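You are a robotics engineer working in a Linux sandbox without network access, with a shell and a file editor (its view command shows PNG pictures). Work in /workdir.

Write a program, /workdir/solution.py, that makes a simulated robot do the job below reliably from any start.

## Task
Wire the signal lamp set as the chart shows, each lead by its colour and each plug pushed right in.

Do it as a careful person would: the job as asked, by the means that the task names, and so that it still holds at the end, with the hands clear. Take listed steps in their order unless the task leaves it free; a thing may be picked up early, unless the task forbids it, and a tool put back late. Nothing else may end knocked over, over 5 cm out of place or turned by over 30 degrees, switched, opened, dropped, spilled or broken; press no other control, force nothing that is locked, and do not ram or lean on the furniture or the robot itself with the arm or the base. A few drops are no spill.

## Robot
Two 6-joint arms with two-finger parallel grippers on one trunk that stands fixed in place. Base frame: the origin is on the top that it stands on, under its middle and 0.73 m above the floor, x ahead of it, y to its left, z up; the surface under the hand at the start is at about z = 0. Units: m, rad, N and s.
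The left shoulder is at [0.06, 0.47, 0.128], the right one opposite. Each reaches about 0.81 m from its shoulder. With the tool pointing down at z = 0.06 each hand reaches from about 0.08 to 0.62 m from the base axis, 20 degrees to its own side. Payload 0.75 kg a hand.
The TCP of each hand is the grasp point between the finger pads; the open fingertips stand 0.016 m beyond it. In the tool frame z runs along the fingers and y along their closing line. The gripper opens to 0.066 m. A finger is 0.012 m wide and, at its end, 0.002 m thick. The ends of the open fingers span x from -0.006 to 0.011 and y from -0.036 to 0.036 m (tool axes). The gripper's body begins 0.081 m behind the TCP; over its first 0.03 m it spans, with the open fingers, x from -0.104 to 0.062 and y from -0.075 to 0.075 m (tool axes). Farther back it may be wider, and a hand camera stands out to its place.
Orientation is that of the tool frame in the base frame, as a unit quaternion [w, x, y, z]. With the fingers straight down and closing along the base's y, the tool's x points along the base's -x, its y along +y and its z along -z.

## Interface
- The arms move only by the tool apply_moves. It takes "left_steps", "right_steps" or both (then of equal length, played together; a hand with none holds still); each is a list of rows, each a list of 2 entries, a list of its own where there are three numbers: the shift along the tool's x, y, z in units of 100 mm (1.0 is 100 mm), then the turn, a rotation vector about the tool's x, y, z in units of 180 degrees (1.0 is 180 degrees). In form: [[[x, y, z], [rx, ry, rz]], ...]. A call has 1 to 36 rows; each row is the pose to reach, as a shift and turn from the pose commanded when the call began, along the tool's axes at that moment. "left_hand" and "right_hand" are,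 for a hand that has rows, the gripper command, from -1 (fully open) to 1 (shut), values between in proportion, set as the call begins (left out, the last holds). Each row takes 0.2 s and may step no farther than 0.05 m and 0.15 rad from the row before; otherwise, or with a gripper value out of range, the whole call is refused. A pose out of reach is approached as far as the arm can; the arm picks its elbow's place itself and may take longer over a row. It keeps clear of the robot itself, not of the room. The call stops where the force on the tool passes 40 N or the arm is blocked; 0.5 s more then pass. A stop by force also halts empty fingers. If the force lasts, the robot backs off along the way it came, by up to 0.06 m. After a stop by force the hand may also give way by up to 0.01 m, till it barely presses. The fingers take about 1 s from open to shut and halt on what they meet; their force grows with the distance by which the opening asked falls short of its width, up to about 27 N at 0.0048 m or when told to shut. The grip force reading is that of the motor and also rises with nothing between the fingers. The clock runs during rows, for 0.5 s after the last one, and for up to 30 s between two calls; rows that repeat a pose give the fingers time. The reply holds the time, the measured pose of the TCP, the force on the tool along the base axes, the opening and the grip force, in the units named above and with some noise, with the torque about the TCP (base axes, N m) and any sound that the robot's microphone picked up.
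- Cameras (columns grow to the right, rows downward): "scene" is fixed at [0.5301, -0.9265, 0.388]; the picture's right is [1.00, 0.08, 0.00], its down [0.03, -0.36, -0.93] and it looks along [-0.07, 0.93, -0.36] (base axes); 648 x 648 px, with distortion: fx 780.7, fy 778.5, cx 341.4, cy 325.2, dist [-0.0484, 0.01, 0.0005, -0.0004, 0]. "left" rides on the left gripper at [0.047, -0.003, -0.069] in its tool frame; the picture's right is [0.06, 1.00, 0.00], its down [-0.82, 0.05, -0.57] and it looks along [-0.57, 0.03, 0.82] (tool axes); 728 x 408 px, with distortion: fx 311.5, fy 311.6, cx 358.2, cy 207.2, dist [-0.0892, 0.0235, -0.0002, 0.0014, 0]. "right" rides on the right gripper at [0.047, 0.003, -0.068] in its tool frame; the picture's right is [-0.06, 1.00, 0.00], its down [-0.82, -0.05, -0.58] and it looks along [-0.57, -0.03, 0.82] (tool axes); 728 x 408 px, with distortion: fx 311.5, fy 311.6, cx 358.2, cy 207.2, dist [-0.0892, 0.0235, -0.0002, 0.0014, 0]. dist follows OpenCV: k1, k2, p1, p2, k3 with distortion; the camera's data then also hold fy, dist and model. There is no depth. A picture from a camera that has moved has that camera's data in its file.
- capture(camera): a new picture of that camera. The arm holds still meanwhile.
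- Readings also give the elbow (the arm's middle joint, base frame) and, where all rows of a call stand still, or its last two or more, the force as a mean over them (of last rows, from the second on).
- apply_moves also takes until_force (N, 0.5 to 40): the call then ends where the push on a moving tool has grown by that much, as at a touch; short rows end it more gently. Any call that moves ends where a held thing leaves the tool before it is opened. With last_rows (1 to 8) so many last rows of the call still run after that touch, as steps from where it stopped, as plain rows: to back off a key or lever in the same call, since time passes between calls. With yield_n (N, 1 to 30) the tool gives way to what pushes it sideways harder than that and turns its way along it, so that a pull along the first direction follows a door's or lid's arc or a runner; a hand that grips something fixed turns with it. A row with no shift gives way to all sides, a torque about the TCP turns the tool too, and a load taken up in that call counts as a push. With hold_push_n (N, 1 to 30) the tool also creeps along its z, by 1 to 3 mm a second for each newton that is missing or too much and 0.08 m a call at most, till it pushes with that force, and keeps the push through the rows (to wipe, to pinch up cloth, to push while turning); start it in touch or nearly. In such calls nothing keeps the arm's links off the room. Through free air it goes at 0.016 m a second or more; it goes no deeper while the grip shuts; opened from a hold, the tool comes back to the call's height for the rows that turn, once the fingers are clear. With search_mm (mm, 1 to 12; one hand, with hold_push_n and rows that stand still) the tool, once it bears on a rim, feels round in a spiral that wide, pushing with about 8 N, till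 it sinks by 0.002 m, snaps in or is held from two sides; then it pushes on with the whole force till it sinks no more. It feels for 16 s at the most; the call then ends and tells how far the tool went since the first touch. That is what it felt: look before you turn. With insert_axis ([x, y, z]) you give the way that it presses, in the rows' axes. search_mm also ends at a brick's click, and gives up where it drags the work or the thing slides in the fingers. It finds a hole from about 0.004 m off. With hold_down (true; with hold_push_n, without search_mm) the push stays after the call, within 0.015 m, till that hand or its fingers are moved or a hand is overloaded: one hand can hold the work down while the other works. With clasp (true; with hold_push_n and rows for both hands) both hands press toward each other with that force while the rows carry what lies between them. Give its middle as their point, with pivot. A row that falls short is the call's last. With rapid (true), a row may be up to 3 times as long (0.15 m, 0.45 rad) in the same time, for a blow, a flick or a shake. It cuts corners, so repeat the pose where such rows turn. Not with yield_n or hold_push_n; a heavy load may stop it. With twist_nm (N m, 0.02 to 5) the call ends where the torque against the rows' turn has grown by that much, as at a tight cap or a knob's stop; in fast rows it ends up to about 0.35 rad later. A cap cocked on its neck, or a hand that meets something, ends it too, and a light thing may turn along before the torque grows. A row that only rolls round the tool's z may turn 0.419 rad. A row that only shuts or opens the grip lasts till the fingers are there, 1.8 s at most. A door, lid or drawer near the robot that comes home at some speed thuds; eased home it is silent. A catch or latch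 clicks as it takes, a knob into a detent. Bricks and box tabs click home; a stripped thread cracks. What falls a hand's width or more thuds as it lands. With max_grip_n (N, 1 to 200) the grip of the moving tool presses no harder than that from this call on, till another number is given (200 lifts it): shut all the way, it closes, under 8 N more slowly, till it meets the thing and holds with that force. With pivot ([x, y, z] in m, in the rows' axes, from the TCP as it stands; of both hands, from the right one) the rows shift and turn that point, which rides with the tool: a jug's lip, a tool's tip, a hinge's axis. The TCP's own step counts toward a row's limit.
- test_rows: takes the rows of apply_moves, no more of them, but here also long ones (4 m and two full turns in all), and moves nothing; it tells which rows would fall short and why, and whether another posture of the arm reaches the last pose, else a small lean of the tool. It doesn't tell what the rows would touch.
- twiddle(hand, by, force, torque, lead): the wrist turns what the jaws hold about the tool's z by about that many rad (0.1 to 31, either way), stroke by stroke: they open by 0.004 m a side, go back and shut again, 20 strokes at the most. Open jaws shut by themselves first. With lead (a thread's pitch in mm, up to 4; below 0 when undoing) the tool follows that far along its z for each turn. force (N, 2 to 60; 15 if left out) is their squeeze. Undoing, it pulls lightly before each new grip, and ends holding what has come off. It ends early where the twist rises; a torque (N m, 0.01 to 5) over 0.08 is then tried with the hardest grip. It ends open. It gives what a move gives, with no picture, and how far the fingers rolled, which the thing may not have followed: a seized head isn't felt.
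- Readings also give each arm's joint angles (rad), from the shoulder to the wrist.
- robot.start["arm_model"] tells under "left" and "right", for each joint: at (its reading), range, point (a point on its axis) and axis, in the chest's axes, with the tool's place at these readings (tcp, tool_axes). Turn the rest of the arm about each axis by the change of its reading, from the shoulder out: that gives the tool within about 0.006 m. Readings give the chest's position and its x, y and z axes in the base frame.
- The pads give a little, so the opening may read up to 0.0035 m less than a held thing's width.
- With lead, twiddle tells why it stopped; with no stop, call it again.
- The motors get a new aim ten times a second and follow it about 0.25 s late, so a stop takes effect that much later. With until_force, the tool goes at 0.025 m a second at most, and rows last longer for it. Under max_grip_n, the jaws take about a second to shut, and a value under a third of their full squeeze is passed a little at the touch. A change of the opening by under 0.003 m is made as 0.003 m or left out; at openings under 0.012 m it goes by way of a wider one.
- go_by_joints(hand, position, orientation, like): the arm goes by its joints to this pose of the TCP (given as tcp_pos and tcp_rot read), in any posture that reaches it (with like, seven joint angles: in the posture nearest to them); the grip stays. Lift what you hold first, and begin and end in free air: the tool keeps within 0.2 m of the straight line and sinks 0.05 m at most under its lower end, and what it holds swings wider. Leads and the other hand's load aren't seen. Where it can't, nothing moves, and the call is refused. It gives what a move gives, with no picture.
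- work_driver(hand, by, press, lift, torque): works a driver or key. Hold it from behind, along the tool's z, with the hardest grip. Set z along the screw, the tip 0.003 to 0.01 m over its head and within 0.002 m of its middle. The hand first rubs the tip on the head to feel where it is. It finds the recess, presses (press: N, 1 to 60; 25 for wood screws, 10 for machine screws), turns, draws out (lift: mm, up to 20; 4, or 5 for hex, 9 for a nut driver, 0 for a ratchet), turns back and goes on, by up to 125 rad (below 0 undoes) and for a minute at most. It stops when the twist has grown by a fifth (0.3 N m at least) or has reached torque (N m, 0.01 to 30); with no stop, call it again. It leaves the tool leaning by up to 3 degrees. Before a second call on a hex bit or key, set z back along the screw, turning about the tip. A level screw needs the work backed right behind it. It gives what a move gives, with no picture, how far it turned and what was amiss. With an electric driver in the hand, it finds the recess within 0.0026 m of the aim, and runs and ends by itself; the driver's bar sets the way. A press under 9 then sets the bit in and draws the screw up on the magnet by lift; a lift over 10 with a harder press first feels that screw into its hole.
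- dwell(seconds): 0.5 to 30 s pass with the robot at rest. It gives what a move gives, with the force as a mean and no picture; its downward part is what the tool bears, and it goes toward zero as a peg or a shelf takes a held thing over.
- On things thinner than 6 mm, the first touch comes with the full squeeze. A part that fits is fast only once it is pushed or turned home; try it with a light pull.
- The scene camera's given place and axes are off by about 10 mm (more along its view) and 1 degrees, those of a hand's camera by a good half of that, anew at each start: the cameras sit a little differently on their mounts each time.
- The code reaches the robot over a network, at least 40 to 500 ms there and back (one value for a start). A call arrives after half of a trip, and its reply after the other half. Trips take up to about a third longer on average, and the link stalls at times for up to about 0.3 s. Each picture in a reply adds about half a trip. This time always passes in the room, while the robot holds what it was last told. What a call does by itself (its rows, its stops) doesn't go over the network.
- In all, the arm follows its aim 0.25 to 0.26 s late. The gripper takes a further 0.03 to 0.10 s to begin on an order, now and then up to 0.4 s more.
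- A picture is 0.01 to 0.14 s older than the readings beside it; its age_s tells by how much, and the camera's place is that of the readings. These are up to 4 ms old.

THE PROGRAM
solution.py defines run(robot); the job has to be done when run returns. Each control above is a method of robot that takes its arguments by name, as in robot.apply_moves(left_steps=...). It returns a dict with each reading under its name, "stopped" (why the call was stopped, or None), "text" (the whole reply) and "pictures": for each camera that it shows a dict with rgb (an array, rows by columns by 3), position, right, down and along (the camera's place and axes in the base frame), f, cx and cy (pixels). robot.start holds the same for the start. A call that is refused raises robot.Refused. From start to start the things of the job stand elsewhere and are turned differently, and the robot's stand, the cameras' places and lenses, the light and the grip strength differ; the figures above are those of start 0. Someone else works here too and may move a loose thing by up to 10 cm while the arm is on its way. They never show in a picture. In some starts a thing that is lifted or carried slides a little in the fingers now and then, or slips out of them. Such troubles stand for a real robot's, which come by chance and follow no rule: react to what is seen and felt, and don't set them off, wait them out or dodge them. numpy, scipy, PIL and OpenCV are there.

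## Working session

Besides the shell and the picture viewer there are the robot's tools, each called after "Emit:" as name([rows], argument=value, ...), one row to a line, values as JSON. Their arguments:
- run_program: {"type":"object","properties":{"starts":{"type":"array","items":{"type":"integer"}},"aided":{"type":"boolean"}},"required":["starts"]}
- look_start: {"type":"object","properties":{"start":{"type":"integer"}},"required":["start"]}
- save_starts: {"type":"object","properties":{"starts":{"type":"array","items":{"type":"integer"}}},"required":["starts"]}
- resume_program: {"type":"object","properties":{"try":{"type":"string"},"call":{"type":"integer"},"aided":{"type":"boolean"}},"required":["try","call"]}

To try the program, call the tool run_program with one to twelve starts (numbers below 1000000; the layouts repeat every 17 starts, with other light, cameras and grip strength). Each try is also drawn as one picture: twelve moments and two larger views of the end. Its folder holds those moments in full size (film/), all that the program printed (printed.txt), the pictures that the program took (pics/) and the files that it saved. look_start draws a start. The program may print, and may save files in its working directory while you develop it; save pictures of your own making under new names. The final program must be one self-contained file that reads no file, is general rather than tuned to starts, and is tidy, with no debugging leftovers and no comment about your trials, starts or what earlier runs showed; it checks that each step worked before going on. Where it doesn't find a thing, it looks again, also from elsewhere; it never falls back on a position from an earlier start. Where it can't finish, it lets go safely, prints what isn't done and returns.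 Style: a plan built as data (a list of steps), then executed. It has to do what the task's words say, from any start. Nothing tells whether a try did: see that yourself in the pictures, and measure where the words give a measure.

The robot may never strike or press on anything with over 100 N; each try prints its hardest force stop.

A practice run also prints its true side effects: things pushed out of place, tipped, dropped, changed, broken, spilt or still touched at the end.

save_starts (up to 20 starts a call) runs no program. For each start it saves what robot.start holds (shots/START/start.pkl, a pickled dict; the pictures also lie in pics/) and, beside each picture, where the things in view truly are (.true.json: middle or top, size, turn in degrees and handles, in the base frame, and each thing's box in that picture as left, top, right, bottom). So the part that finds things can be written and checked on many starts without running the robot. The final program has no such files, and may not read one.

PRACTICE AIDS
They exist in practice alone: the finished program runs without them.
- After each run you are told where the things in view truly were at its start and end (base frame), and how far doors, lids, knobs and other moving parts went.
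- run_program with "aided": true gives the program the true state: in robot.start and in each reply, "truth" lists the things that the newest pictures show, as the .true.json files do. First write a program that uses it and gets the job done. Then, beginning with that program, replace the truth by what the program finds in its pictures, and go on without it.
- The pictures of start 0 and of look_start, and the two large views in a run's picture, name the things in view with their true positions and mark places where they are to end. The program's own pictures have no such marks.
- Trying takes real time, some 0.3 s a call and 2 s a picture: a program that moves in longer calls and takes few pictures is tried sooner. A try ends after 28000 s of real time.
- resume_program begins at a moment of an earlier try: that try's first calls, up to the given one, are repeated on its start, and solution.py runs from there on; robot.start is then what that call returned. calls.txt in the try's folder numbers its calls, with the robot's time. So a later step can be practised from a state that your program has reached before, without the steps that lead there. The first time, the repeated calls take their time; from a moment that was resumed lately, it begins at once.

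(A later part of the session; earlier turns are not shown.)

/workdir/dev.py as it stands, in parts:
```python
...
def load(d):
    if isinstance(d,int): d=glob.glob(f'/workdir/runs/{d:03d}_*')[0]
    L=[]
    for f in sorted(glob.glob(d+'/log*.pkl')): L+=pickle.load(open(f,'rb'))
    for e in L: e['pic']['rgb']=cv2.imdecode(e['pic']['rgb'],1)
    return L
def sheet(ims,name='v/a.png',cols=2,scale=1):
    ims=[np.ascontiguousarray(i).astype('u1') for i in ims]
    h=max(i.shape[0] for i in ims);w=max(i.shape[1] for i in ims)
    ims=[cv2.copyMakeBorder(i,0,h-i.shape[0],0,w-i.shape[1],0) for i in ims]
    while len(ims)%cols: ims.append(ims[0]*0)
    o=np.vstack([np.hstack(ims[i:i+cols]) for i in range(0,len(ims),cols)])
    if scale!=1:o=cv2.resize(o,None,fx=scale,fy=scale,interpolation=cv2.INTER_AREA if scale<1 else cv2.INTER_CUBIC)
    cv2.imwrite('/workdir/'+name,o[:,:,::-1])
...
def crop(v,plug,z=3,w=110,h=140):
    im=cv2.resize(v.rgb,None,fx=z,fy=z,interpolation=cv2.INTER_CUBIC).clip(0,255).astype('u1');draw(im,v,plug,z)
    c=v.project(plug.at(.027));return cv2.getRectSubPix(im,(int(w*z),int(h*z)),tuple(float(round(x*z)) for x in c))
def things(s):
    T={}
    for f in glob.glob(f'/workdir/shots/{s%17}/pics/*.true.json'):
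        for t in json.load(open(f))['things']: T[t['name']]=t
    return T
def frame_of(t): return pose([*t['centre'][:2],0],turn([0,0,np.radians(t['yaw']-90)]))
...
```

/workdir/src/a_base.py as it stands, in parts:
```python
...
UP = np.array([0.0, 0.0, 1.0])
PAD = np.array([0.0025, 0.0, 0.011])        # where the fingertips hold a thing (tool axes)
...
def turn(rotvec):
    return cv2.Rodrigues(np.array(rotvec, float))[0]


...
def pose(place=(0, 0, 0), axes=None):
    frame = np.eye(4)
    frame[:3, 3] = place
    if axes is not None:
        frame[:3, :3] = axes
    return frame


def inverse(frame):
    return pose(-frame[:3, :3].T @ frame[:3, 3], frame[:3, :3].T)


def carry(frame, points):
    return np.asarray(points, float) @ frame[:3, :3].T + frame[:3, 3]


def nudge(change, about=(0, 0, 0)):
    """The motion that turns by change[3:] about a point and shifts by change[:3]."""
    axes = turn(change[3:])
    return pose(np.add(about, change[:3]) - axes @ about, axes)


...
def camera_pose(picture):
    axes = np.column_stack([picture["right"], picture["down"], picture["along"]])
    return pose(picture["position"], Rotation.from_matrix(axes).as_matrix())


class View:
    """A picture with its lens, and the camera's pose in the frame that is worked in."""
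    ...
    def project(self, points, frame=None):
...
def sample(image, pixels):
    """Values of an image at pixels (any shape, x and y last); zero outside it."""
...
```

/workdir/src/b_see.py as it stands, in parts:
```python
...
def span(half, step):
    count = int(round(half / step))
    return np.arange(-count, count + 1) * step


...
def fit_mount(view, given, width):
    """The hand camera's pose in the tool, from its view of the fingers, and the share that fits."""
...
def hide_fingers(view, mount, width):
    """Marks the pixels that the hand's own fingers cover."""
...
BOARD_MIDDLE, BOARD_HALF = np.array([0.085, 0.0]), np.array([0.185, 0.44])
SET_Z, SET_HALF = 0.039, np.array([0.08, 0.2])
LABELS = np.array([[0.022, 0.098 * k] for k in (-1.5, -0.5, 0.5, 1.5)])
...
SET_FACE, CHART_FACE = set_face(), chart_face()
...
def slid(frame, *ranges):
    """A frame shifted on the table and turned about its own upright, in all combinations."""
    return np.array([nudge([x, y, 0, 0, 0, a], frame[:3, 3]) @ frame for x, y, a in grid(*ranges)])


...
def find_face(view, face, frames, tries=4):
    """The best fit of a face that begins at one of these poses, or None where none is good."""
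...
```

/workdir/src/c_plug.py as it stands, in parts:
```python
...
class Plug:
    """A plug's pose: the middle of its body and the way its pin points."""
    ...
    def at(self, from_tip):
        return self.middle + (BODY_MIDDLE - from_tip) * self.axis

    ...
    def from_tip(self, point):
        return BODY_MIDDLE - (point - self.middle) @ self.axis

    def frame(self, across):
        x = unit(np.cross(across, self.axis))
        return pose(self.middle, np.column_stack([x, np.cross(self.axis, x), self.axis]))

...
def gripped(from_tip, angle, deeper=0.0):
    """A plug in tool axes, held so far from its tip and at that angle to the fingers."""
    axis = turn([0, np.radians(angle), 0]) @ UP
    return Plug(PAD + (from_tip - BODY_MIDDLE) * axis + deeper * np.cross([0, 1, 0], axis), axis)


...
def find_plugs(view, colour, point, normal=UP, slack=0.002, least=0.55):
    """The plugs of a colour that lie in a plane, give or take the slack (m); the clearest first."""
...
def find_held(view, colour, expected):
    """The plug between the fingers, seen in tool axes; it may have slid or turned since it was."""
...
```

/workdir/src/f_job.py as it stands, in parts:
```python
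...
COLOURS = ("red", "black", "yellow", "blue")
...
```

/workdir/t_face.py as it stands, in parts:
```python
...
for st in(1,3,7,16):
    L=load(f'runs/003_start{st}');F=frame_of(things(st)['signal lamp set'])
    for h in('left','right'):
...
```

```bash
        view.given = view.frame
        if sighting:
            view.frame = self.bench.set @ inverse(sighting.frame) @ view.frame
        return sighting is not None

    def loose_plugs(self, view, colour):
        """The plugs of a colour that a view shows lying on the board or on the set."""
        for index in self.bench.filled:
            hide_plug(view, self.bench.seated(index))
        found = []
        for top in (BOARD_Z, SET_Z):
            for plug in find_plugs(view, colour, (top + BODY_RADIUS) * UP):
                place = carry(inverse(self.bench.set), plug.middle)
                on_set = outside(place, [[0, 0]], SET_HALF) < 0
                if on_set == (top == SET_Z) and outside(place, [BOARD_MIDDLE], BOARD_HALF) < 0.08:
                    found.append(plug)
        return found

    def seek(self, colour):
        """Looks over the board, where the lead was last seen first, till a loose plug shows."""
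        view = self.scene()
        hints = self.loose_plugs(view, colour) if self.align(view) else []
        hints.sort(key=lambda plug: -plug.score)
        places = [plug.middle for plug in hints[:2] + self.lying[colour]]
        places += [carry(self.bench.set, [x, y * side, BOARD_Z]) for x, y in
                   ((0.13, 0.3), (0.14, 0.1), (0.0, 0.3), (0.02, 0.1), (0.23, 0.3), (-0.1, 0.3)) for side in (1, -1)]
        for place in places:
            hand = self.hands[int(place[1] < 0)]
            tool = self.viewpoint(hand, place, 0.27)
            if tool is not None:
                self.park(self.other(hand))
                hand.travel(tool, width=OPEN)
                view = hand.look()
                self.bench.observe(hand, view)
                self.lying[colour] = self.loose_plugs(view, colour)
                if self.lying[colour]:
                    return
        raise Trouble(f"no loose {colour} plug is to be seen")

    # --- choosing poses

    def plugging(self, hand, socket, held):
        """The cost and closing line with which a hand best pushes a held plug into a socket."""
        options = []
        for heading in np.arange(20, 96, 7.5):
            line = self.bench.set[:3, :3] @ across(-heading * hand.sign)
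            home, over = (holding(self.bench.seated(socket, gap), line, held) for gap in (-PIN, 0.02))
            cost = self.bench.strain(hand, home, 0.02, socket) + self.bench.strain(hand, over, 0.012, socket)
            options.append((cost + 0.1 * abs(heading - 57), line))
        return min(options, key=lambda option: option[0])

    def plugging_angle(self, hand, socket):
        """The angle at which a hand should hold a plug for a socket; None if it can't get there."""
        costs = [(self.plugging(hand, socket, gripped(REAR - 0.003, angle))[0] + 0.6 * abs(angle - UPRIGHT), angle)
                 for angle in (26, 30, 34, 38)]
        return cheapest(option for option in costs if option[0] < 25)

    def picking(self, hand, plug, from_tip, wish):
        """The cost and pose with which a hand best takes a lying plug, near a wished angle."""
        options = []
        for angle, lean, skew in grid(np.arange(55, 116, 5), span(24, 8), span(16, 8)):
            axis = turn(np.radians(skew) * UP) @ unit(plug.axis * [1, 1, 0])
            line = turn(np.radians(lean) * axis) @ np.cross(axis, UP)
            taken = Plug(plug.at(from_tip) + (from_tip - BODY_MIDDLE) * axis, axis)
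            options.append((0.4 * abs(angle - wish) + 0.04 * lean ** 2 + 0.06 * skew ** 2,
                            holding(taken, line, gripped(from_tip, angle))))
        best = (np.inf, None)
        for cost, tool in sorted(options, key=lambda option: option[0]):
            if cost < best[0]:
                best = min(best, (cost + self.bench.strain(hand, tool, ASIDE), tool), key=lambda option: option[0])
        return best

    def tether(self, colour, point):
        """A cost for taking a plug to a point while the lead's other end is plugged in."""
        spans = [np.linalg.norm(self.bench.seated(index).at(PLUG_END) - point)
                 for index, filled in self.bench.filled.items() if filled == colour]
        return 0.01 * max(1000 * (max(spans, default=0) - 0.68 * CORD), 0) ** 2

    # --- the steps for one plug

    def check_grip(self, hand, colour):
        """Looks at the plug in the fingers and at the set. Tells whether the set was seen."""
        view = hand.look()
        view.frame = hand.mount
        plug = find_held(view, colour, hand.held)
        if plug.score > 0.35:
            hand.held = plug
        view.frame = hand.tool @ hand.mount
        return self.bench.observe(hand, view)

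    def pick(self, colour, socket):
        if self.holder():
            return
        self.seek(colour)
        options = []
        for hand in self.hands:
            from_tip, wish, extra = (REAR, 55, 0) if self.plugging_angle(hand, socket) else (FRONT, 80, 25)
            for plug in self.lying[colour]:
                nearness = 300 * np.linalg.norm(plug.middle - self.bench.socket(socket))
                options.append((self.picking(hand, plug, from_tip, wish)[0] + extra + nearness,
                                (hand, plug, from_tip, wish)))
        choice = cheapest(options)
        if choice is None:
            raise Trouble(f"no hand can take the {colour} plug where it lies")
        hand, plug, from_tip, wish = choice
        self.park(self.other(hand))
        tool = self.picking(hand, plug, from_tip, wish)[1]
        hand.travel(hand.raised(tool, plug.middle[2] + 0.06), width=ASIDE)
        for height in (0.022, 0.012):
            near = [(np.linalg.norm(seen.middle - plug.middle), seen) for seen in self.loose_plugs(hand.look(), colour)
                    if angle_between(seen.axis, plug.axis) < 25]
            seen = cheapest(option for option in near if option[0] < 0.025)
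            if seen is None and height > 0.02:
                raise Trouble(f"the {colour} plug is not where it was seen")
            if seen is not None:
                tool, plug = pose(seen.at(from_tip) - plug.at(from_tip)) @ tool, seen
            hand.settle(pose(height * UP) @ tool, within=0.002, tries=2)
        lowest = carry(tool, gripper_hull(ASIDE)[:4])[:, 2].min()
        hand.move(pose((plug.middle[2] - BODY_RADIUS - lowest - 0.004) * UP) @ tool, step=0.005, touching=True)
        hand.press([0 * UP] * 2)
        hand.grip(0)
        if not 0.009 < hand.width < 0.0135:
            hand.grip(ASIDE)
            raise Trouble(f"the fingers missed the {colour} plug")
        hand.held = gripped(from_tip, plug.moved(inverse(hand.tool)).angle)
        hand.move(hand.raised(hand.tool, plug.middle[2] + 0.07))
        self.check_grip(hand, colour)

    def free_spot(self, hand, colour, poses):
        """The best place and heading on the board for a hand to work at; poses gives what it needs."""
        options = []
        here = carry(hand.tool, PAD)
        for x, y in grid(np.arange(0.11, 0.24, 0.03), np.arange(0.08, 0.41, 0.04) * hand.sign):
            spot = carry(self.bench.set, [x, y, BOARD_Z])
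            crowd = min((np.linalg.norm(plug.middle - spot) for plugs in self.lying.values() for plug in plugs), default=1)
            cost = 30 * np.linalg.norm(spot - here) + 1000 * max(0.055 - crowd, 0) + self.tether(colour, spot + 0.1 * UP)
            options += [(cost + 0.05 * abs(heading - 60), spot, -heading * hand.sign) for heading in range(-75, 106, 15)]
        best = (np.inf, None)
        for cost, spot, heading in sorted(options, key=lambda option: option[0]):
            if cost < best[0]:
                tools = poses(spot, heading)
                cost += sum(self.bench.strain(hand, tool, 0.02) for tool in tools)
                best = min(best, (cost, tools), key=lambda option: option[0])
        if best[1] is None:
            raise Trouble("there is no free place on the board")
        return best[1]

    def swing(self, hand, colour, angle):
        """Stands the plug on its pin and swings the hand up round it, holding it lightly."""
        def poses(spot, heading):
            standing = Plug(spot + BODY_MIDDLE * UP, -UP)
            return [holding(standing, across(heading), held)
                    for held in (hand.held, gripped(hand.held.from_tip(PAD), angle))]

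        tool = self.free_spot(hand, colour, poses)[0]
        hand.travel(pose(0.025 * UP) @ tool)
        hand.move(pose(0.002 * UP) @ tool, step=0.008)
        hand.bear_down(4, [hand.command] * 8, width=0, max_grip_n=12)
        standing, whole = hand.held.moved(hand.tool), np.radians(hand.held.angle - angle + 2)
        for _ in range(3):
            first = hand.command
            hand.bear_down(5, [nudge([0, 0, 0, *first[:3, 1] * whole * k / 18], carry(first, PAD)) @ first
                               for k in range(1, 7)])
        hand.grip(0)
        hand.held = gripped(hand.held.from_tip(PAD) - 0.002, standing.moved(inverse(hand.tool)).angle + 2)
        hand.move(hand.raised(hand.tool, 0.1))
        self.check_grip(hand, colour)

    def meeting(self, giver, taker, colour, socket, wanted):
        """The giver's pose for a handover, the taker coming from the plug's other side."""
        options = []
        for x, y, z, heading, tilt in grid(np.arange(0.39, 0.55, 0.03), span(0.12, 0.03), [0.15, 0.18],
                                           [75, 90, 105], [35, 45, 55]):
            place = np.array([x, y, z])
            cost = (60 * np.linalg.norm(place - self.bench.socket(socket) - [0.04, 0, 0]) + 0.1 * abs(tilt - 40)
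                    + self.tether(colour, place + 0.02 * UP))
            options.append((cost, put(PAD, place, aim(-heading * taker.sign, tilt))))
        best = (np.inf, None)
        for cost, taking in sorted(options, key=lambda option: option[0]):
            if cost < best[0]:
                giving = holding(wanted.moved(taking), -taking[:3, 1], giver.held)
                cost += self.bench.strain(taker, taking, ASIDE) + self.bench.strain(giver, giving, ASIDE)
                best = min(best, (cost, giving), key=lambda option: option[0])
        if best[1] is None:
            raise Trouble("the hands cannot meet")
        return best[1]

    def hand_over(self, giver, taker, colour, socket, angle):
        wanted = gripped(REAR + 0.001, angle)
        giver.travel(self.meeting(giver, taker, colour, socket, wanted))
        self.check_grip(giver, colour)

        def taking(back):
            return holding(giver.held.moved(giver.tool), -giver.tool[:3, 1], wanted) @ pose([0, 0, -back])

        taker.move(taker.linkage.drawn_in(taking(0.12)), taking(0.04), width=0.045)
        self.bench.observe(taker, taker.look())
        taker.settle(taking(0))
        taker.grip(0)
        if not 0.009 < taker.width < 0.0135:
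            taker.grip(0.045)
            taker.move(taking(0.1))
            raise Trouble("the other hand missed the plug")
        giver.held, taker.held = None, giver.held.moved(inverse(taker.tool) @ giver.tool)
        taker.held = gripped(taker.held.from_tip(PAD), taker.held.angle)
        giver.grip(0.04)
        giver.move(giver.tool @ pose([0, 0, -0.1]))
        self.park(giver)
        self.check_grip(taker, colour)

    def make_upright(self, colour, socket):
        hand = self.holder()
        angle = self.plugging_angle(hand, socket)
        if angle is None:
            taker = self.other(hand)
            self.hand_over(hand, taker, colour, socket, self.plugging_angle(taker, socket) or UPRIGHT)
        elif hand.held.angle > angle + 8:
            self.swing(hand, colour, angle)

    def plug_in(self, colour, socket):
        hand, bench = self.holder(), self.bench
        cost, line = self.plugging(hand, socket, hand.held)
        if not np.isfinite(cost):
            raise Trouble("the plug sits badly in the fingers")
        self.park(self.other(hand))

        def over(gap):
            return holding(bench.seated(socket, gap), line, hand.held)

        hand.travel(over(0.025))
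        for gap in (0.01, 0.003):
            if not self.check_grip(hand, colour):
                raise Trouble("the sockets are not to be seen")
            hand.settle(over(gap), hand.held.at(0), tries=3)
        hand.bear_down(8, [hand.command] * 2, search_mm=4)
        bench.loosen(0.001)
        snapped = "snap" in hand.text.partition("heard:")[2].partition("\n")[0]
        self.check_grip(hand, colour)
        ahead = np.cross(line, UP)
        for push in (9, 13, 17, 21, 25, 29, 32):
            if snapped:
                break
            hand.press([-push * min(k / 3, 1) * UP + 4 * np.sin(k * np.pi / 5) * ahead + 2 * np.sin(k * np.pi / 10) * line
                        for k in range(1, 21)])
            snapped = "snap" in hand.text
        hand.press([0 * UP] * 2)
        bench.loosen(0.002)
        if not snapped:
            raise Trouble("the plug did not snap in")
        bench.filled[socket], hand.held = colour, None
        hand.grip(0.024)
        hand.move(hand.tool @ pose([0, 0, -0.06]))
        hand.look()


def run(robot):
    job = Job(robot)
    job.find_set()
    job.read_chart()
E
cat > src/x_log.py <<'E'


import pickle, inspect, time, traceback, copy
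np.set_printoptions(precision=4,suppress=True,linewidth=200)
LOG=[];STATES={};NOTES=[];J=[None]
def say(*a): NOTES.append(' '.join(str(x) for x in a))
class Spy:
    def __init__(s,r,n=0): s.r=r;s.start=r.start;s.Refused=r.Refused;s.n=n;s.clock=0
    def capture(s,camera):
        r=s.r.capture(camera=camera);s.n+=1;d=dict(r['pictures'][camera]);d['rgb']=cv2.imencode('.jpg',d['rgb'],[cv2.IMWRITE_JPEG_QUALITY,97,cv2.IMWRITE_JPEG_SAMPLING_FACTOR,cv2.IMWRITE_JPEG_SAMPLING_FACTOR_444])[1]
        e=dict(cam=camera,pic=d,truth=r.get('truth'),tag=tag(),n=s.n)
        if J[0]:
            e.update(set=J[0].bench.set,filled=dict(J[0].bench.filled))
            for h in J[0].hands:
                if h.side==camera:e.update(read=h.read,tool=h.tool,width=h.width,mount=h.mount,given=h.given,held=h.held and (h.held.middle,h.held.axis))
        LOG.append(e);say(s.n,'PIC',len(LOG)-1,camera,e['tag']);return r
    def apply_moves(s,**k):
        r=s.r.apply_moves(**k);s.n+=1;h='left' if 'left_steps' in k else 'right';s.clock=r['clock']
        ex=[l[:150] for l in r['text'].split('\n') if not l.startswith(('left_','right_','chest','clock','left joints','right joints','stops so far'))]
        say(s.n,h[0],tag(),len(k[h+'_steps']),r[h+'_tcp_pos'],'F',r[h+'_ft_force'],'w',r[h+'_grip_width'],*ex);return r
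def tag():
    f=inspect.currentframe().f_back.f_back;o=[]
    while f and f.f_code.co_name not in('main','run'):o.append(f.f_code.co_name);f=f.f_back
    return '/'.join(n for n in o[::-1] if n not in('play','follow','capture','look','w','move','execute','attempt'))
def spy(cls,name,after):
    f=getattr(cls,name) if cls else globals()[name]
    def w(*a,**k):
        r=f(*a,**k);after(r,*a,**k);return r
    setattr(cls,name,w) if cls else globals().__setitem__(name,w)
def truth_of(col,p):
    T=[x for x in LOG[-1]['truth'] or [] if x['name']==col+' plug']
    if not T:return ''
    x=min(T,key=lambda x:np.linalg.norm(x['centre']-p.at(.0285)))
    return 'err %s tilt %.0f/%s'%(((p.at(.0285)-x['centre'])*1e3).round(1),angle_between(p.axis,-UP),x['tilt'])
def hs(p): return '%.1f@%.0f d%.1f s%.2f'%(p.from_tip(PAD)*1e3,p.angle,(p.middle-PAD)@np.cross([0,1,0],p.axis)*1e3,p.score)
spy(None,'find_held',lambda r,v,c,e:say('   held',hs(e),'->',hs(r)))
spy(Job,'check_grip',lambda r,j,h,c,*a,**k:h.held and say('   grip',r,truth_of(c,h.held.moved(h.tool)),'tip',(carry(inverse(j.bench.set)@h.tool,h.held.at(0))*1e3).round(1)))
spy(Job,'loose_plugs',lambda r,j,v,c,*a,**k:[say('   plug',c,carry(inverse(j.bench.set),p.middle).round(3),'h%.0f s%.2f'%(heading_of(p.axis),p.score),truth_of(c,p)) for p in r])
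_learn=Bench.learn
def learn(b,h,v,s):
    d=0 if b.set is None else ((s.pivot-carry(b.set@inverse(s.frame),s.pivot))*1e3).round(1)
    _learn(b,h,v,s);say('   face %d/%d'%(s.hits,s.misses),d,'set',b.state[:2],round(np.degrees(b.state[2]),1),np.degrees(h.offsets).round(1))
Bench.learn=learn
def keep(job):
    STATES[job.robot.n]=copy.deepcopy(dict(job={k:v for k,v in vars(job).items() if k not in('robot','hands','bench')},bench={k:v for k,v in vars(job.bench).items() if k!='hands'},hands=[{k:v for k,v in vars(h).items() if k not in('robot','linkage','model','text')} for h in job.hands]))
def plain(x):
    if isinstance(x,Plug):return 'Plug(%s,%s,%r)'%(x.middle.tolist(),x.axis.tolist(),float(x.score))
    if isinstance(x,np.ndarray):return 'np.array(%s)'%x.tolist()
    if isinstance(x,np.generic):return repr(x.item())
    if isinstance(x,dict):return '{'+','.join(plain(k)+':'+plain(v) for k,v in x.items())+'}'
    if isinstance(x,(list,tuple)):return '['+','.join(map(plain,x))+']'
    return repr(x)
def step(name):
    f=getattr(Job,name)
    def w(j,*a):
        keep(j);say('==',j.robot.n,name,*a)
        try: return f(j,*a)
        except Trouble as t: say('!!',t);print(j.robot.n,name,*a,t);raise
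    setattr(Job,name,w)
for n in('find_set','read_chart','pick','make_upright','plug_in'):step(n)
_init=Job.__init__
def init(j,r):
    _init(j,r);J[0]=j
    if RESTORE:
        vars(j).update(RESTORE['job']);vars(j.bench).update(RESTORE['bench'])
        for h,d in zip(j.hands,RESTORE['hands']):vars(h).update(d)
Job.__init__=init
RESTORE=None;AT=0;main=run
def run(robot):
    try: main(Spy(robot,AT))
    except Exception: print(traceback.format_exc()[-900:])
    finally:
        pickle.dump(LOG,open('log.pkl','wb'));open('notes.txt','w').write('\n'.join(NOTES)+'\n');pickle.dump({k:plain(v) for k,v in STATES.items()},open('states.pkl','wb'))
        print('filled',J[0].bench.filled,'pics',len(LOG))
E
cat > src/x_main.py <<'E'
def main(robot):
    job=Job(robot)
    if not RESTORE: job.find_set();job.read_chart()
    for s in (3,6,2,1,7,4,0,5):
        if s not in job.bench.filled:
            for f in(job.pick,job.make_upright,job.plug_in):f(job.wiring[s],s)
E
cat > build.py <<'E'
# usage: build.py [final] | [RUN CALL] ; dev build adds logging (notes.txt, log.pkl, states.pkl), RUN CALL restores the state for resume
import sys,glob,pickle,os
s=''.join(open(f).read() for f in sorted(glob.glob('src/[a-w]_*.py')))
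if sys.argv[1:]!=['final']:
    s+=open('src/x_log.py').read()
    if os.path.exists('src/x_main.py'): s+=open('src/x_main.py').read()
    if sys.argv[1:]:
        d=glob.glob(f'runs/{sys.argv[1]}*')[0];n=int(sys.argv[2])
        s+='RESTORE=%s\nAT=%d\n'%(pickle.load(open(d+'/states.pkl','rb'))[n],n)
compile(s,'s','exec');open('solution.py','w').write(s)
E
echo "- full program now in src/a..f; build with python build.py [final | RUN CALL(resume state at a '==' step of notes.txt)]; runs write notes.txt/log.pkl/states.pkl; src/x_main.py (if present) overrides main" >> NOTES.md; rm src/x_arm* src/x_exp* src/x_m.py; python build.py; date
```

```text
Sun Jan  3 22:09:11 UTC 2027
```

Emit:
run_program(starts=[1], aided=true)

```text
start 1: the program ran to its end; ended at 167 s after 58 calls; force stops 1, the hardest at 41 N; side effects: sg set is still touched; sg red lead b is still touched; sg red lead is still touched; picture: runs/015_start1/film.png
truly, at the start (base frame, m): red lead middle [0.382, -0.283, 0.012]; red plug middle [0.493, -0.322, 0.015], turned 84.0 degrees; red plug middle [0.499, -0.267, 0.015], turned 84.0 degrees; yellow lead middle [0.468, 0.352, 0.012]; yellow plug middle [0.579, 0.312, 0.015], turned 84.0 degrees; yellow plug middle [0.585, 0.368, 0.015], turned 84.0 degrees; blue lead middle [0.395, -0.395, 0.012]; blue plug middle [0.507, -0.434, 0.015], turned 84.0 degrees; blue plug middle [0.512, -0.379, 0.015], turned 84.0 degrees; black lead middle [0.432, 0.245, 0.012]; black plug middle [0.543, 0.205, 0.015], turned 84.0 degrees; black plug middle [0.549, 0.261, 0.015], turned 84.0 degrees; signal lamp set middle [0.401, -0.018, 0.049], turned 84.0 degrees; wiring chart middle [0.158, -0.084, 0.133], turned 86.0 degrees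; signal project board middle [0.485, -0.027, 0.005], turned 84.0 degrees
truly, at the end (base frame, m): red lead middle [0.443, -0.128, 0.048]; red plug middle [0.499, -0.295, 0.016], turned 6.0 degrees; red plug middle [0.439, -0.06, 0.049], turned -38.0 degrees; yellow lead middle [0.468, 0.352, 0.012]; yellow plug middle [0.579, 0.312, 0.015], turned 84.0 degrees; yellow plug middle [0.585, 0.368, 0.015], turned 84.0 degrees; blue lead middle [0.395, -0.395, 0.012]; blue plug middle [0.507, -0.434, 0.015], turned 84.0 degrees; blue plug middle [0.512, -0.379, 0.015], turned 84.0 degrees; black lead middle [0.432, 0.245, 0.012]; black plug middle [0.543, 0.205, 0.015], turned 84.0 degrees; black plug middle [0.549, 0.261, 0.015], turned 84.0 degrees; signal lamp set middle [0.401, -0.018, 0.049], turned 84.0 degrees; signal project board middle [0.485, -0.027, 0.005], turned 84.0 degrees; wiring chart middle [0.158, -0.084, 0.133], turned 86.0 degrees
58 plug_in red 3 the right hand was stopped: stopped in row 19 (right hand): the force on the tool passed its limit at 41 N (the readings are from after the stop); the commanded pose is now the measured one
.pi / 5) * ahead + 2 * np.sin(k * np.pi / 10) * line
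    ~~~~~~~~~~^^^^^^^^^^^^^^^^^^^^^^^^^^^^^^^^^^^^^^^^^^^^^^^^^^^^^^^^^^^^^^^^^^^^^^^^^^^^^^^^^^^^^^^^^^^^^^^^^^^^
                for k in range(1, 21)])
                ^^^^^^^^^^^^^^^^^^^^^^^
  File "solution.py", line 783, in press
    self.play([self.shifted(self.read, self.linkage.torques(q, force) / STIFFNESS) for force in forces],
    ~~~~~~~~~^^^^^^^^^^^^^^^^^^^^^^^^^^^^^^^^^^^^^^^^^^^^^^^^^^^^^^^^^^^^^^^^^^^^^^^^^^^^^^^^^^^^^^^^^^^
              touching=True)
              ^^^^^^^^^^^^^^
  File "solution.py", line 736, in play
    raise Trouble(f"the {self.side} hand was stopped: {reply['stopped'] or 'out of reach'}")
<run_path>.Trouble: the right hand was stopped: stopped in row 19 (right hand): the force on the tool passed its limit at 41 N (the readings are from after the stop); the commanded pose is now the measured one

filled {} pics 18
```

```bash
cd /workdir; cut -c1-230 runs/015_start1/notes.txt; cat > pics.py <<'E'
from dev import *
d=glob.glob(f'runs/{sys.argv[1]}*')[0];L=load(d);ims=[];I=[int(i) for i in sys.argv[2:] if i[0]!='x'];sc=[float(i[1:]) for i in sys.argv[2:] if i[0]=='x']
for i in I:
    e=L[i];im=e['pic']['rgb'].copy()
    if e['cam']=='scene': im=cv2.resize(im,(408,408),interpolation=cv2.INTER_AREA)
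    cv2.putText(im,'%d %s'%(i,e['tag']),(5,400),0,.7,(0,255,0),2);ims.append(im)
sheet(ims,cols=2 if len(I)<5 else 3,scale=sc[0] if sc else .6)
E
python pics.py 015 11 13 14 15 16 17
```

```text
1 PIC 0 left init/__init__/__init__
2 PIC 1 right init/__init__/__init__
== 2 find_set
3 l find_set/park/travel 15 [0.4207, 0.4232, 0.2183] F [5.3, 0.0, 2.0] w 0.066
4 r find_set/park/travel 14 [0.4208, -0.4211, 0.219] F [4.8, 1.1, 2.5] w 0.066
5 l find_set 11 [0.3854, 0.1614, 0.2345] F [-4.6, 5.9, -3.0] w 0.066
6 PIC 2 left find_set
   face 256/0 0 set [ 0.4017 -0.0222] -7.6 [ 0.   0.1 -0.2 -0.2 -0.7 -0.1]
7 l find_set/travel 19 [0.4878, 0.1667, 0.1495] F [5.3, -3.6, 2.2] w 0.066
8 PIC 3 left find_set
   face 227/0 [-0.1  2.5 -2.4] set [ 0.3996 -0.0207] -6.5 [-0.   0.3 -0.2 -0.6  0.1 -1. ]
9 l find_set/travel 13 [0.475, 0.1026, 0.115] F [0.5, -0.7, 1.2] w 0.066
10 PIC 4 left find_set
   face 99/4 [-0.4 -0.6  0.6] set [ 0.3984 -0.0211] -6.7 [-0.   0.3 -0.1 -0.7  0.2 -0.9]
11 l find_set/park/travel 18 [0.4192, 0.4248, 0.2167] F [5.2, -0.5, 2.0] w 0.066
12 r find_set 11 [0.3881, -0.1623, 0.2362] F [-3.9, -5.1, -2.5] w 0.066
13 PIC 5 right find_set
   face 229/0 [-5.5 18.1  1.6] set [ 0.4046 -0.0197] -5.7 [ 0.6  0.1 -0.1 -3.5  0.6  0.6]
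14 r find_set/travel 20 [0.447, -0.2161, 0.1515] F [0.0, 1.4, 2.1] w 0.066
15 PIC 6 right find_set
   face 219/4 [-0.8 -2.  -1.7] set [ 0.4012 -0.0214] -6.2 [ 0.6  0.2 -0.2 -3.2  1.5  1. ]
16 r find_set/travel 13 [0.4505, -0.153, 0.1192] F [1.5, 0.8, 2.1] w 0.066
17 PIC 7 right find_set
   face 45/11 [-0.8  1.2  0.8] set [ 0.401  -0.0219] -6.1 [ 0.3  0.2 -0.1 -3.   1.4  0.6]
18 r find_set/park/travel 15 [0.4214, -0.4139, 0.2164] F [0.9, -0.3, -2.4] w 0.066
== 18 read_chart
19 PIC 8 scene read_chart/chart_views/scene
== 19 pick red 3
20 PIC 9 scene pick/seek/scene
   plug red [ 0.12  -0.295  0.016] h-6 s0.70 err [-1.8 -5.9  1. ] tilt 90/90
   plug red [ 0.12  -0.239  0.016] h-6 s0.67 err [-2.  -5.1  1.1] tilt 90/90
21 r pick/seek/travel 7 [0.4621, -0.3221, 0.2136] F [-6.3, -2.8, -2.6] w 0.066
22 PIC 10 right pick/seek
   face 29/1 [-1.5 -2.2 -1.4] set [ 0.4002 -0.0218] -6.3 [ 0.4  0.4  0.1 -2.8  1.2  0.8]
   plug red [ 0.122 -0.238  0.017] h-6 s0.98 err [-1.6 -4.8  1.9] tilt 90/90
   plug red [ 0.122 -0.294  0.017] h-6 s0.94 err [-1.7 -5.7  1.8] tilt 90/90
23 r pick/travel 30 [0.4849, -0.275, 0.1919] F [6.2, 3.5, 1.3] w 0.032
24 r pick/travel 10 [0.4857, -0.2661, 0.0862] F [1.2, 0.7, 2.3] w 0.032
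25 PIC 11 right pick
   plug red [ 0.119 -0.237  0.017] h-6 s0.99 err [-3.6 -3.7  2.3] tilt 90/90
   plug red [ 0.121 -0.294  0.017] h-7 s0.65 err [-1.9 -5.8  1.7] tilt 90/90
26 r pick/settle 4 [0.4809, -0.2673, 0.044] F [0.5, 0.8, 1.8] w 0.032
27 r pick/settle 1 [0.4784, -0.2674, 0.0427] F [-0.3, -0.7, -2.3] w 0.032
28 PIC 12 right pick
   plug red [ 0.12  -0.238  0.019] h-6 s0.94 err [-3.5 -4.5  3.9] tilt 90/90
   plug red [ 0.121 -0.294  0.017] h-4 s0.77 err [-2.1 -5.6  1.8] tilt 90/90
29 r pick/settle 1 [0.482, -0.2656, 0.0403] F [1.6, -0.9, 2.1] w 0.032
30 r pick/settle 1 [0.4809, -0.2682, 0.0376] F [-4.9, -3.0, 0.6] w 0.032
31 r pick 3 [0.4821, -0.266, 0.0293] F [-4.3, -0.8, 12.2] w 0.0325
32 r pick/press 2 [0.482, -0.2661, 0.0295] F [-3.2, -2.4, 3.4] w 0.0322
33 r pick/grip 1 [0.4821, -0.2663, 0.0295] F [-1.4, -1.8, 0.5] w 0.0112
34 r pick 3 [0.4806, -0.2647, 0.0945] F [-0.2, 0.5, -3.0] w 0.0109
35 PIC 13 right pick/check_grip
   held 39.0@70 d-0.0 s0.00 -> 38.6@70 d-0.3 s0.81
   grip False err [-3.  -5.4  5.9] tilt 90/89 tip [ 150.  -236.5   85.7]
== 35 make_upright red 3
36 r make_upright/swing/travel 30 [0.5519, -0.2522, 0.1414] F [0.9, 0.1, 0.5] w 0.0109
37 r make_upright/swing/travel 3 [0.5527, -0.2524, 0.0827] F [2.3, 0.0, 2.1] w 0.0109
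38 r make_upright/swing 4 [0.5506, -0.2535, 0.0551] F [0.6, 1.1, 1.6] w 0.0109
39 r make_upright/swing/bear_down 8 [0.5511, -0.2534, 0.0546] F [-1.6, 0.4, 5.8] w 0.0112
40 r make_upright/swing/bear_down 6 [0.5524, -0.2487, 0.0583] F [-1.5, 2.0, 8.8] w 0.0112
41 r make_upright/swing/bear_down 6 [0.5525, -0.2459, 0.0613] F [-2.7, 0.9, 9.2] w 0.0114
42 r make_upright/swing/bear_down 6 [0.55, -0.2406, 0.0625] F [-6.9, 0.1, 6.8] w 0.0114
43 r make_upright/swing/grip 1 [0.5496, -0.2401, 0.0624] F [-6.9, 1.1, 7.5] w 0.0112
44 r make_upright/swing 3 [0.5495, -0.2487, 0.0995] F [-0.3, -0.3, -3.7] w 0.0109
45 PIC 14 right make_upright/swing/check_grip
   held 36.6@28 d-0.0 s0.00 -> 35.1@28 d-2.2 s0.38
   grip False err [-4.  -9.7  6.5] tilt 3/3 tip [ 170.2 -211.9   52. ]
== 45 plug_in red 3
46 r plug_in/travel 15 [0.4484, -0.0525, 0.1126] F [-0.4, 1.2, 1.3] w 0.0109
47 PIC 15 right plug_in/check_grip
   held 35.1@28 d-2.2 s0.38 -> 35.2@28 d-2.3 s0.38
   face 58/8 [ 0.6 -0.   1.3] set [ 0.4005 -0.0212] -6.3 [ 0.4  0.2  0.  -2.8  1.3  0.8]
   grip True err [-3.2 -7.2  5.2] tilt 1/5 tip [ 53.9 -26.4  65.7]
48 r plug_in/settle 2 [0.4462, -0.0512, 0.0952] F [1.3, 1.7, 1.8] w 0.0109
49 PIC 16 right plug_in/check_grip
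   held 35.2@28 d-2.3 s0.38 -> 35.2@28 d-2.5 s0.38
   face 52/6 [0.2 0.  0.6] set [ 0.4004 -0.0212] -6.3 [ 0.4  0.1 -0.  -2.7  1.4  0.8]
   grip True err [-3.1 -6.4  5.1] tilt 0/5 tip [ 50.4 -24.8  47.6]
50 r plug_in/settle 1 [0.4457, -0.0517, 0.0889] F [0.7, 1.5, 2.4] w 0.0109
51 r plug_in/bear_down 2 [0.4462, -0.0522, 0.0845] F [0.4, 1.5, 9.2] w 0.0107 the right tool went since the first touch: [-0.001, -0.0015, -0.0042]
52 PIC 17 right plug_in/check_grip
   held 35.2@28 d-2.5 s0.38 -> 31.5@29 d-2.6 s0.39
   face 37/10 [-0.1 -0.1 -0.8] set [ 0.4005 -0.0211] -6.4 [ 0.4  0.2 -0.  -2.7  1.3  0.8]
   grip True err [-3.1 -6.1  4.8] tilt 2/7 tip [ 50.9 -23.8  41.3]
53 r plug_in/press 20 [0.4417, -0.058, 0.0802] F [-3.5, -4.9, 16.0] w 0.0109
54 r plug_in/press 20 [0.434, -0.0675, 0.0586] F [-2.0, -0.6, 9.5] w 0.0107
55 r plug_in/press 20 [0.4336, -0.0682, 0.058] F [3.8, 6.6, 24.1] w 0.0107
56 r plug_in/press 20 [0.4334, -0.0682, 0.0579] F [6.7, 8.4, 29.0] w 0.0107
57 r plug_in/press 20 [0.4332, -0.0683, 0.0578] F [1.9, 5.6, 32.5] w 0.0109
58 r plug_in/press 20 [0.4329, -0.0683, 0.0586] F [-3.2, -3.1, 3.4] w 0.0107 stopped in row 19 (right hand): the force on the tool passed its limit at 41 N (the readings are from after the stop); the commanded pose is now the m
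!! the right hand was stopped: stopped in row 19 (right hand): the force on the tool passed its limit at 41 N (the readings are from after the stop); the commanded pose is now the measured one
```

View /workdir/v/a.png

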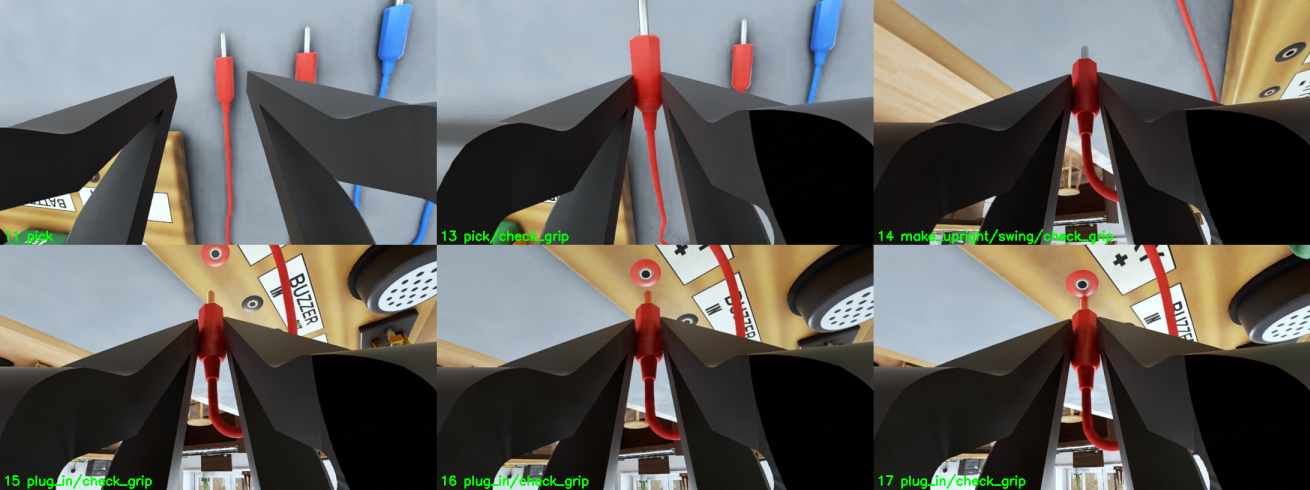

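```bash
cd /workdir; cat > t_ba.py <<'E'
from dev import *
from scipy.optimize import least_squares
P={c:[] for c in COLOURS}
for s in range(17):
    T=[t for t in json.load(open(f'shots/{s}/pics/000_scene.true.json'))['things']]
    g=lambda n:sorted([t['centre'] for t in T if t['name']==n],key=lambda c:c[1])
    if sum(len(g(c+' plug')) for c in COLOURS)<8:continue
    yaw=np.mean([t['yaw'] for t in T if 'plug' in t['name'] or 'signal' in t['name']])
    F=pose([*g('signal lamp set')[0][:2],0],turn([0,0,np.radians(yaw-90)]))
    for c in COLOURS:P[c].append(carry(inverse(F),g(c+' plug')))
P={c:np.mean(P[c],0) for c in P};print({c:P[c].round(4).tolist() for c in P})
O=[]
for st in(1,3,7,16):
    L=load(f'runs/003_start{st}');F=frame_of(things(st)['signal lamp set'])
    for h in('left','right'):
        E=[e for e in L if e['cam']==h]
        M,q=fit_mount(View(E[0]['pic']),E[0]['given'],E[0]['width'])
        for e in E:
            rd=camera_pose(e['pic'])@inverse(e['given'])
            v=View(e['pic'],rd@M);hide_fingers(v,M,e['width'])
            a=find_face(v,SET_FACE,slid(F,span(.03,.006),span(.03,.006),span(.07,.035)))
            if not a or a.hits<max(90,6*a.misses):continue
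            v.frame=inverse(a.frame)@v.frame;X=[];U=[]
            for c in('red','blue','yellow'):
                for p in find_plugs(v,c,.015*UP,slack=.005):
                    t=min(P[c],key=lambda t:np.linalg.norm(t-p.middle))
                    if p.score>.9:X.append(t);U.append(v.project(p.at(.0285)));print(st,h[0],c,((p.at(.0285)-t)*1e3).round(1),round(np.linalg.norm(t-v.frame[:3,3]),2),end=' | ')
            if X:
                k=sample(v.clear,v.project(SET_FACE.edge))>.5;O.append((v,SET_FACE.edge[k][::4],v.project(SET_FACE.edge[k][::4]),np.array(X),np.array(U)))
def res(x):
    o=[]
    for i,(v,e,eu,X,U) in enumerate(O):
        C=v.frame@nudge(x[4+6*i:10+6*i])
        o+=[(v.project(e*[1+x[0],1+x[1],1]+[x[2],0,x[3]],C)-eu).ravel(),(v.project(X,C)-U).ravel()]
    return np.concatenate(o)
r=least_squares(res,np.zeros(4+6*len(O)),x_scale=.01);print('\n',len(O),r.x[:4],np.std(r.fun))
E
python t_ba.py
```

```text
{'red': [[0.1235, -0.293, 0.015], [0.1235, -0.237, 0.015]], 'black': [[0.1183, 0.2369, 0.015], [0.1184, 0.2928, 0.015]], 'yellow': [[0.1434, 0.3471, 0.015], [0.1434, 0.403, 0.015]], 'blue': [[0.1486, -0.4029, 0.015], [0.1484, -0.347, 0.015]]}
1 l red [ 0.3 -6.6 -1. ] 0.53 | 1 l red [ 0.7 -6.1 -1.2] 0.47 | 1 r red [-1.2  0.   3.5] 0.28 | 1 r red [-1.7  1.3  5.4] 0.29 | 1 r red [-1.1  1.5  3.5] 0.26 | 1 r blue [-0.3  0.7  2.2] 0.3 | 3 l red [ 0.8 -4.4 -0.9] 0.48 | 3 l red [ 0.1 -5.4 -0.9] 0.54 | 3 r red [-1.4 -0.9  5.3] 0.3 | 7 l red [ 1.1 -2.4  0.9] 0.46 | 7 r red [ 1.6 -2.7  0.8] 0.27 | 7 r blue [ 3.8 -7.1  0. ] 0.36 | 7 r blue [ 3.4 -5.2  0.1] 0.32 | 7 r red [-1.  -1.2  5.9] 0.3 | 16 l red [ 0.7 -6.6 -1. ] 0.48 | 16 r red [-1.  -0.4  5.1] 0.3 | 16 r red [-1.3  0.3  5.9] 0.31 | 16 r blue [-0.  -1.5  3.3] 0.37 | 16 r red [-1.6  1.4  4.9] 0.28 | 16 r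 red [-2.4  1.3  6.1] 0.25 | 16 r blue [ 0.6 -1.2  1.7] 0.32 | 16 r red [-1.5  1.   4.4] 0.21 | 
 12 [-0.0028 -0.0018  0.0001 -0.0021] 0.08254384608605905
```

```bash
cd /workdir; sed -i 's/SET_Z, SET_HALF = 0.039/SET_Z, SET_HALF = 0.037/' src/b_see.py; cat > t_held.py <<'E'
from dev import *
ims=[]
for spec in sys.argv[1:]:
    r,c,I=spec.split(':');L=load(glob.glob(f'runs/{r}*')[0])
    for i in map(int,I.split(',')):
        e=L[i];v=View(e['pic'],e['mount']);hide_fingers(v,e['mount'],e['width'])
        x=Plug(*e['held']) if e.get('held') else gripped(.024,25);x=gripped(x.from_tip(PAD),x.angle)
        p=find_held(v,c,x);print(r,i,'%.1f@%.0f -> %.1f@%.1f d%.1f s%.2f'%(x.from_tip(PAD)*1e3,x.angle,p.from_tip(PAD)*1e3,p.angle,(p.middle-PAD)@np.cross([0,1,0],p.axis)*1e3,p.score))
        v.rgb[v.clear<.5,2]+=40;ims.append(crop(v,p,2,110,240))
sheet(ims,cols=min(len(ims),7))
E
python t_held.py 015:red:13,14,15,17 008:yellow:5,7
```

```text
015 13 39.0@70 -> 38.6@69.8 d-0.3 s0.81
015 14 36.6@28 -> 34.2@28.3 d-0.1 s0.30
015 15 35.1@28 -> 34.1@28.3 d-0.1 s0.20
015 17 35.2@28 -> 31.3@28.6 d-2.1 s0.39
008 5 24.0@25 -> 22.9@25.1 d-0.5 s0.67
008 7 24.0@25 -> 22.1@24.6 d-0.3 s0.79
```

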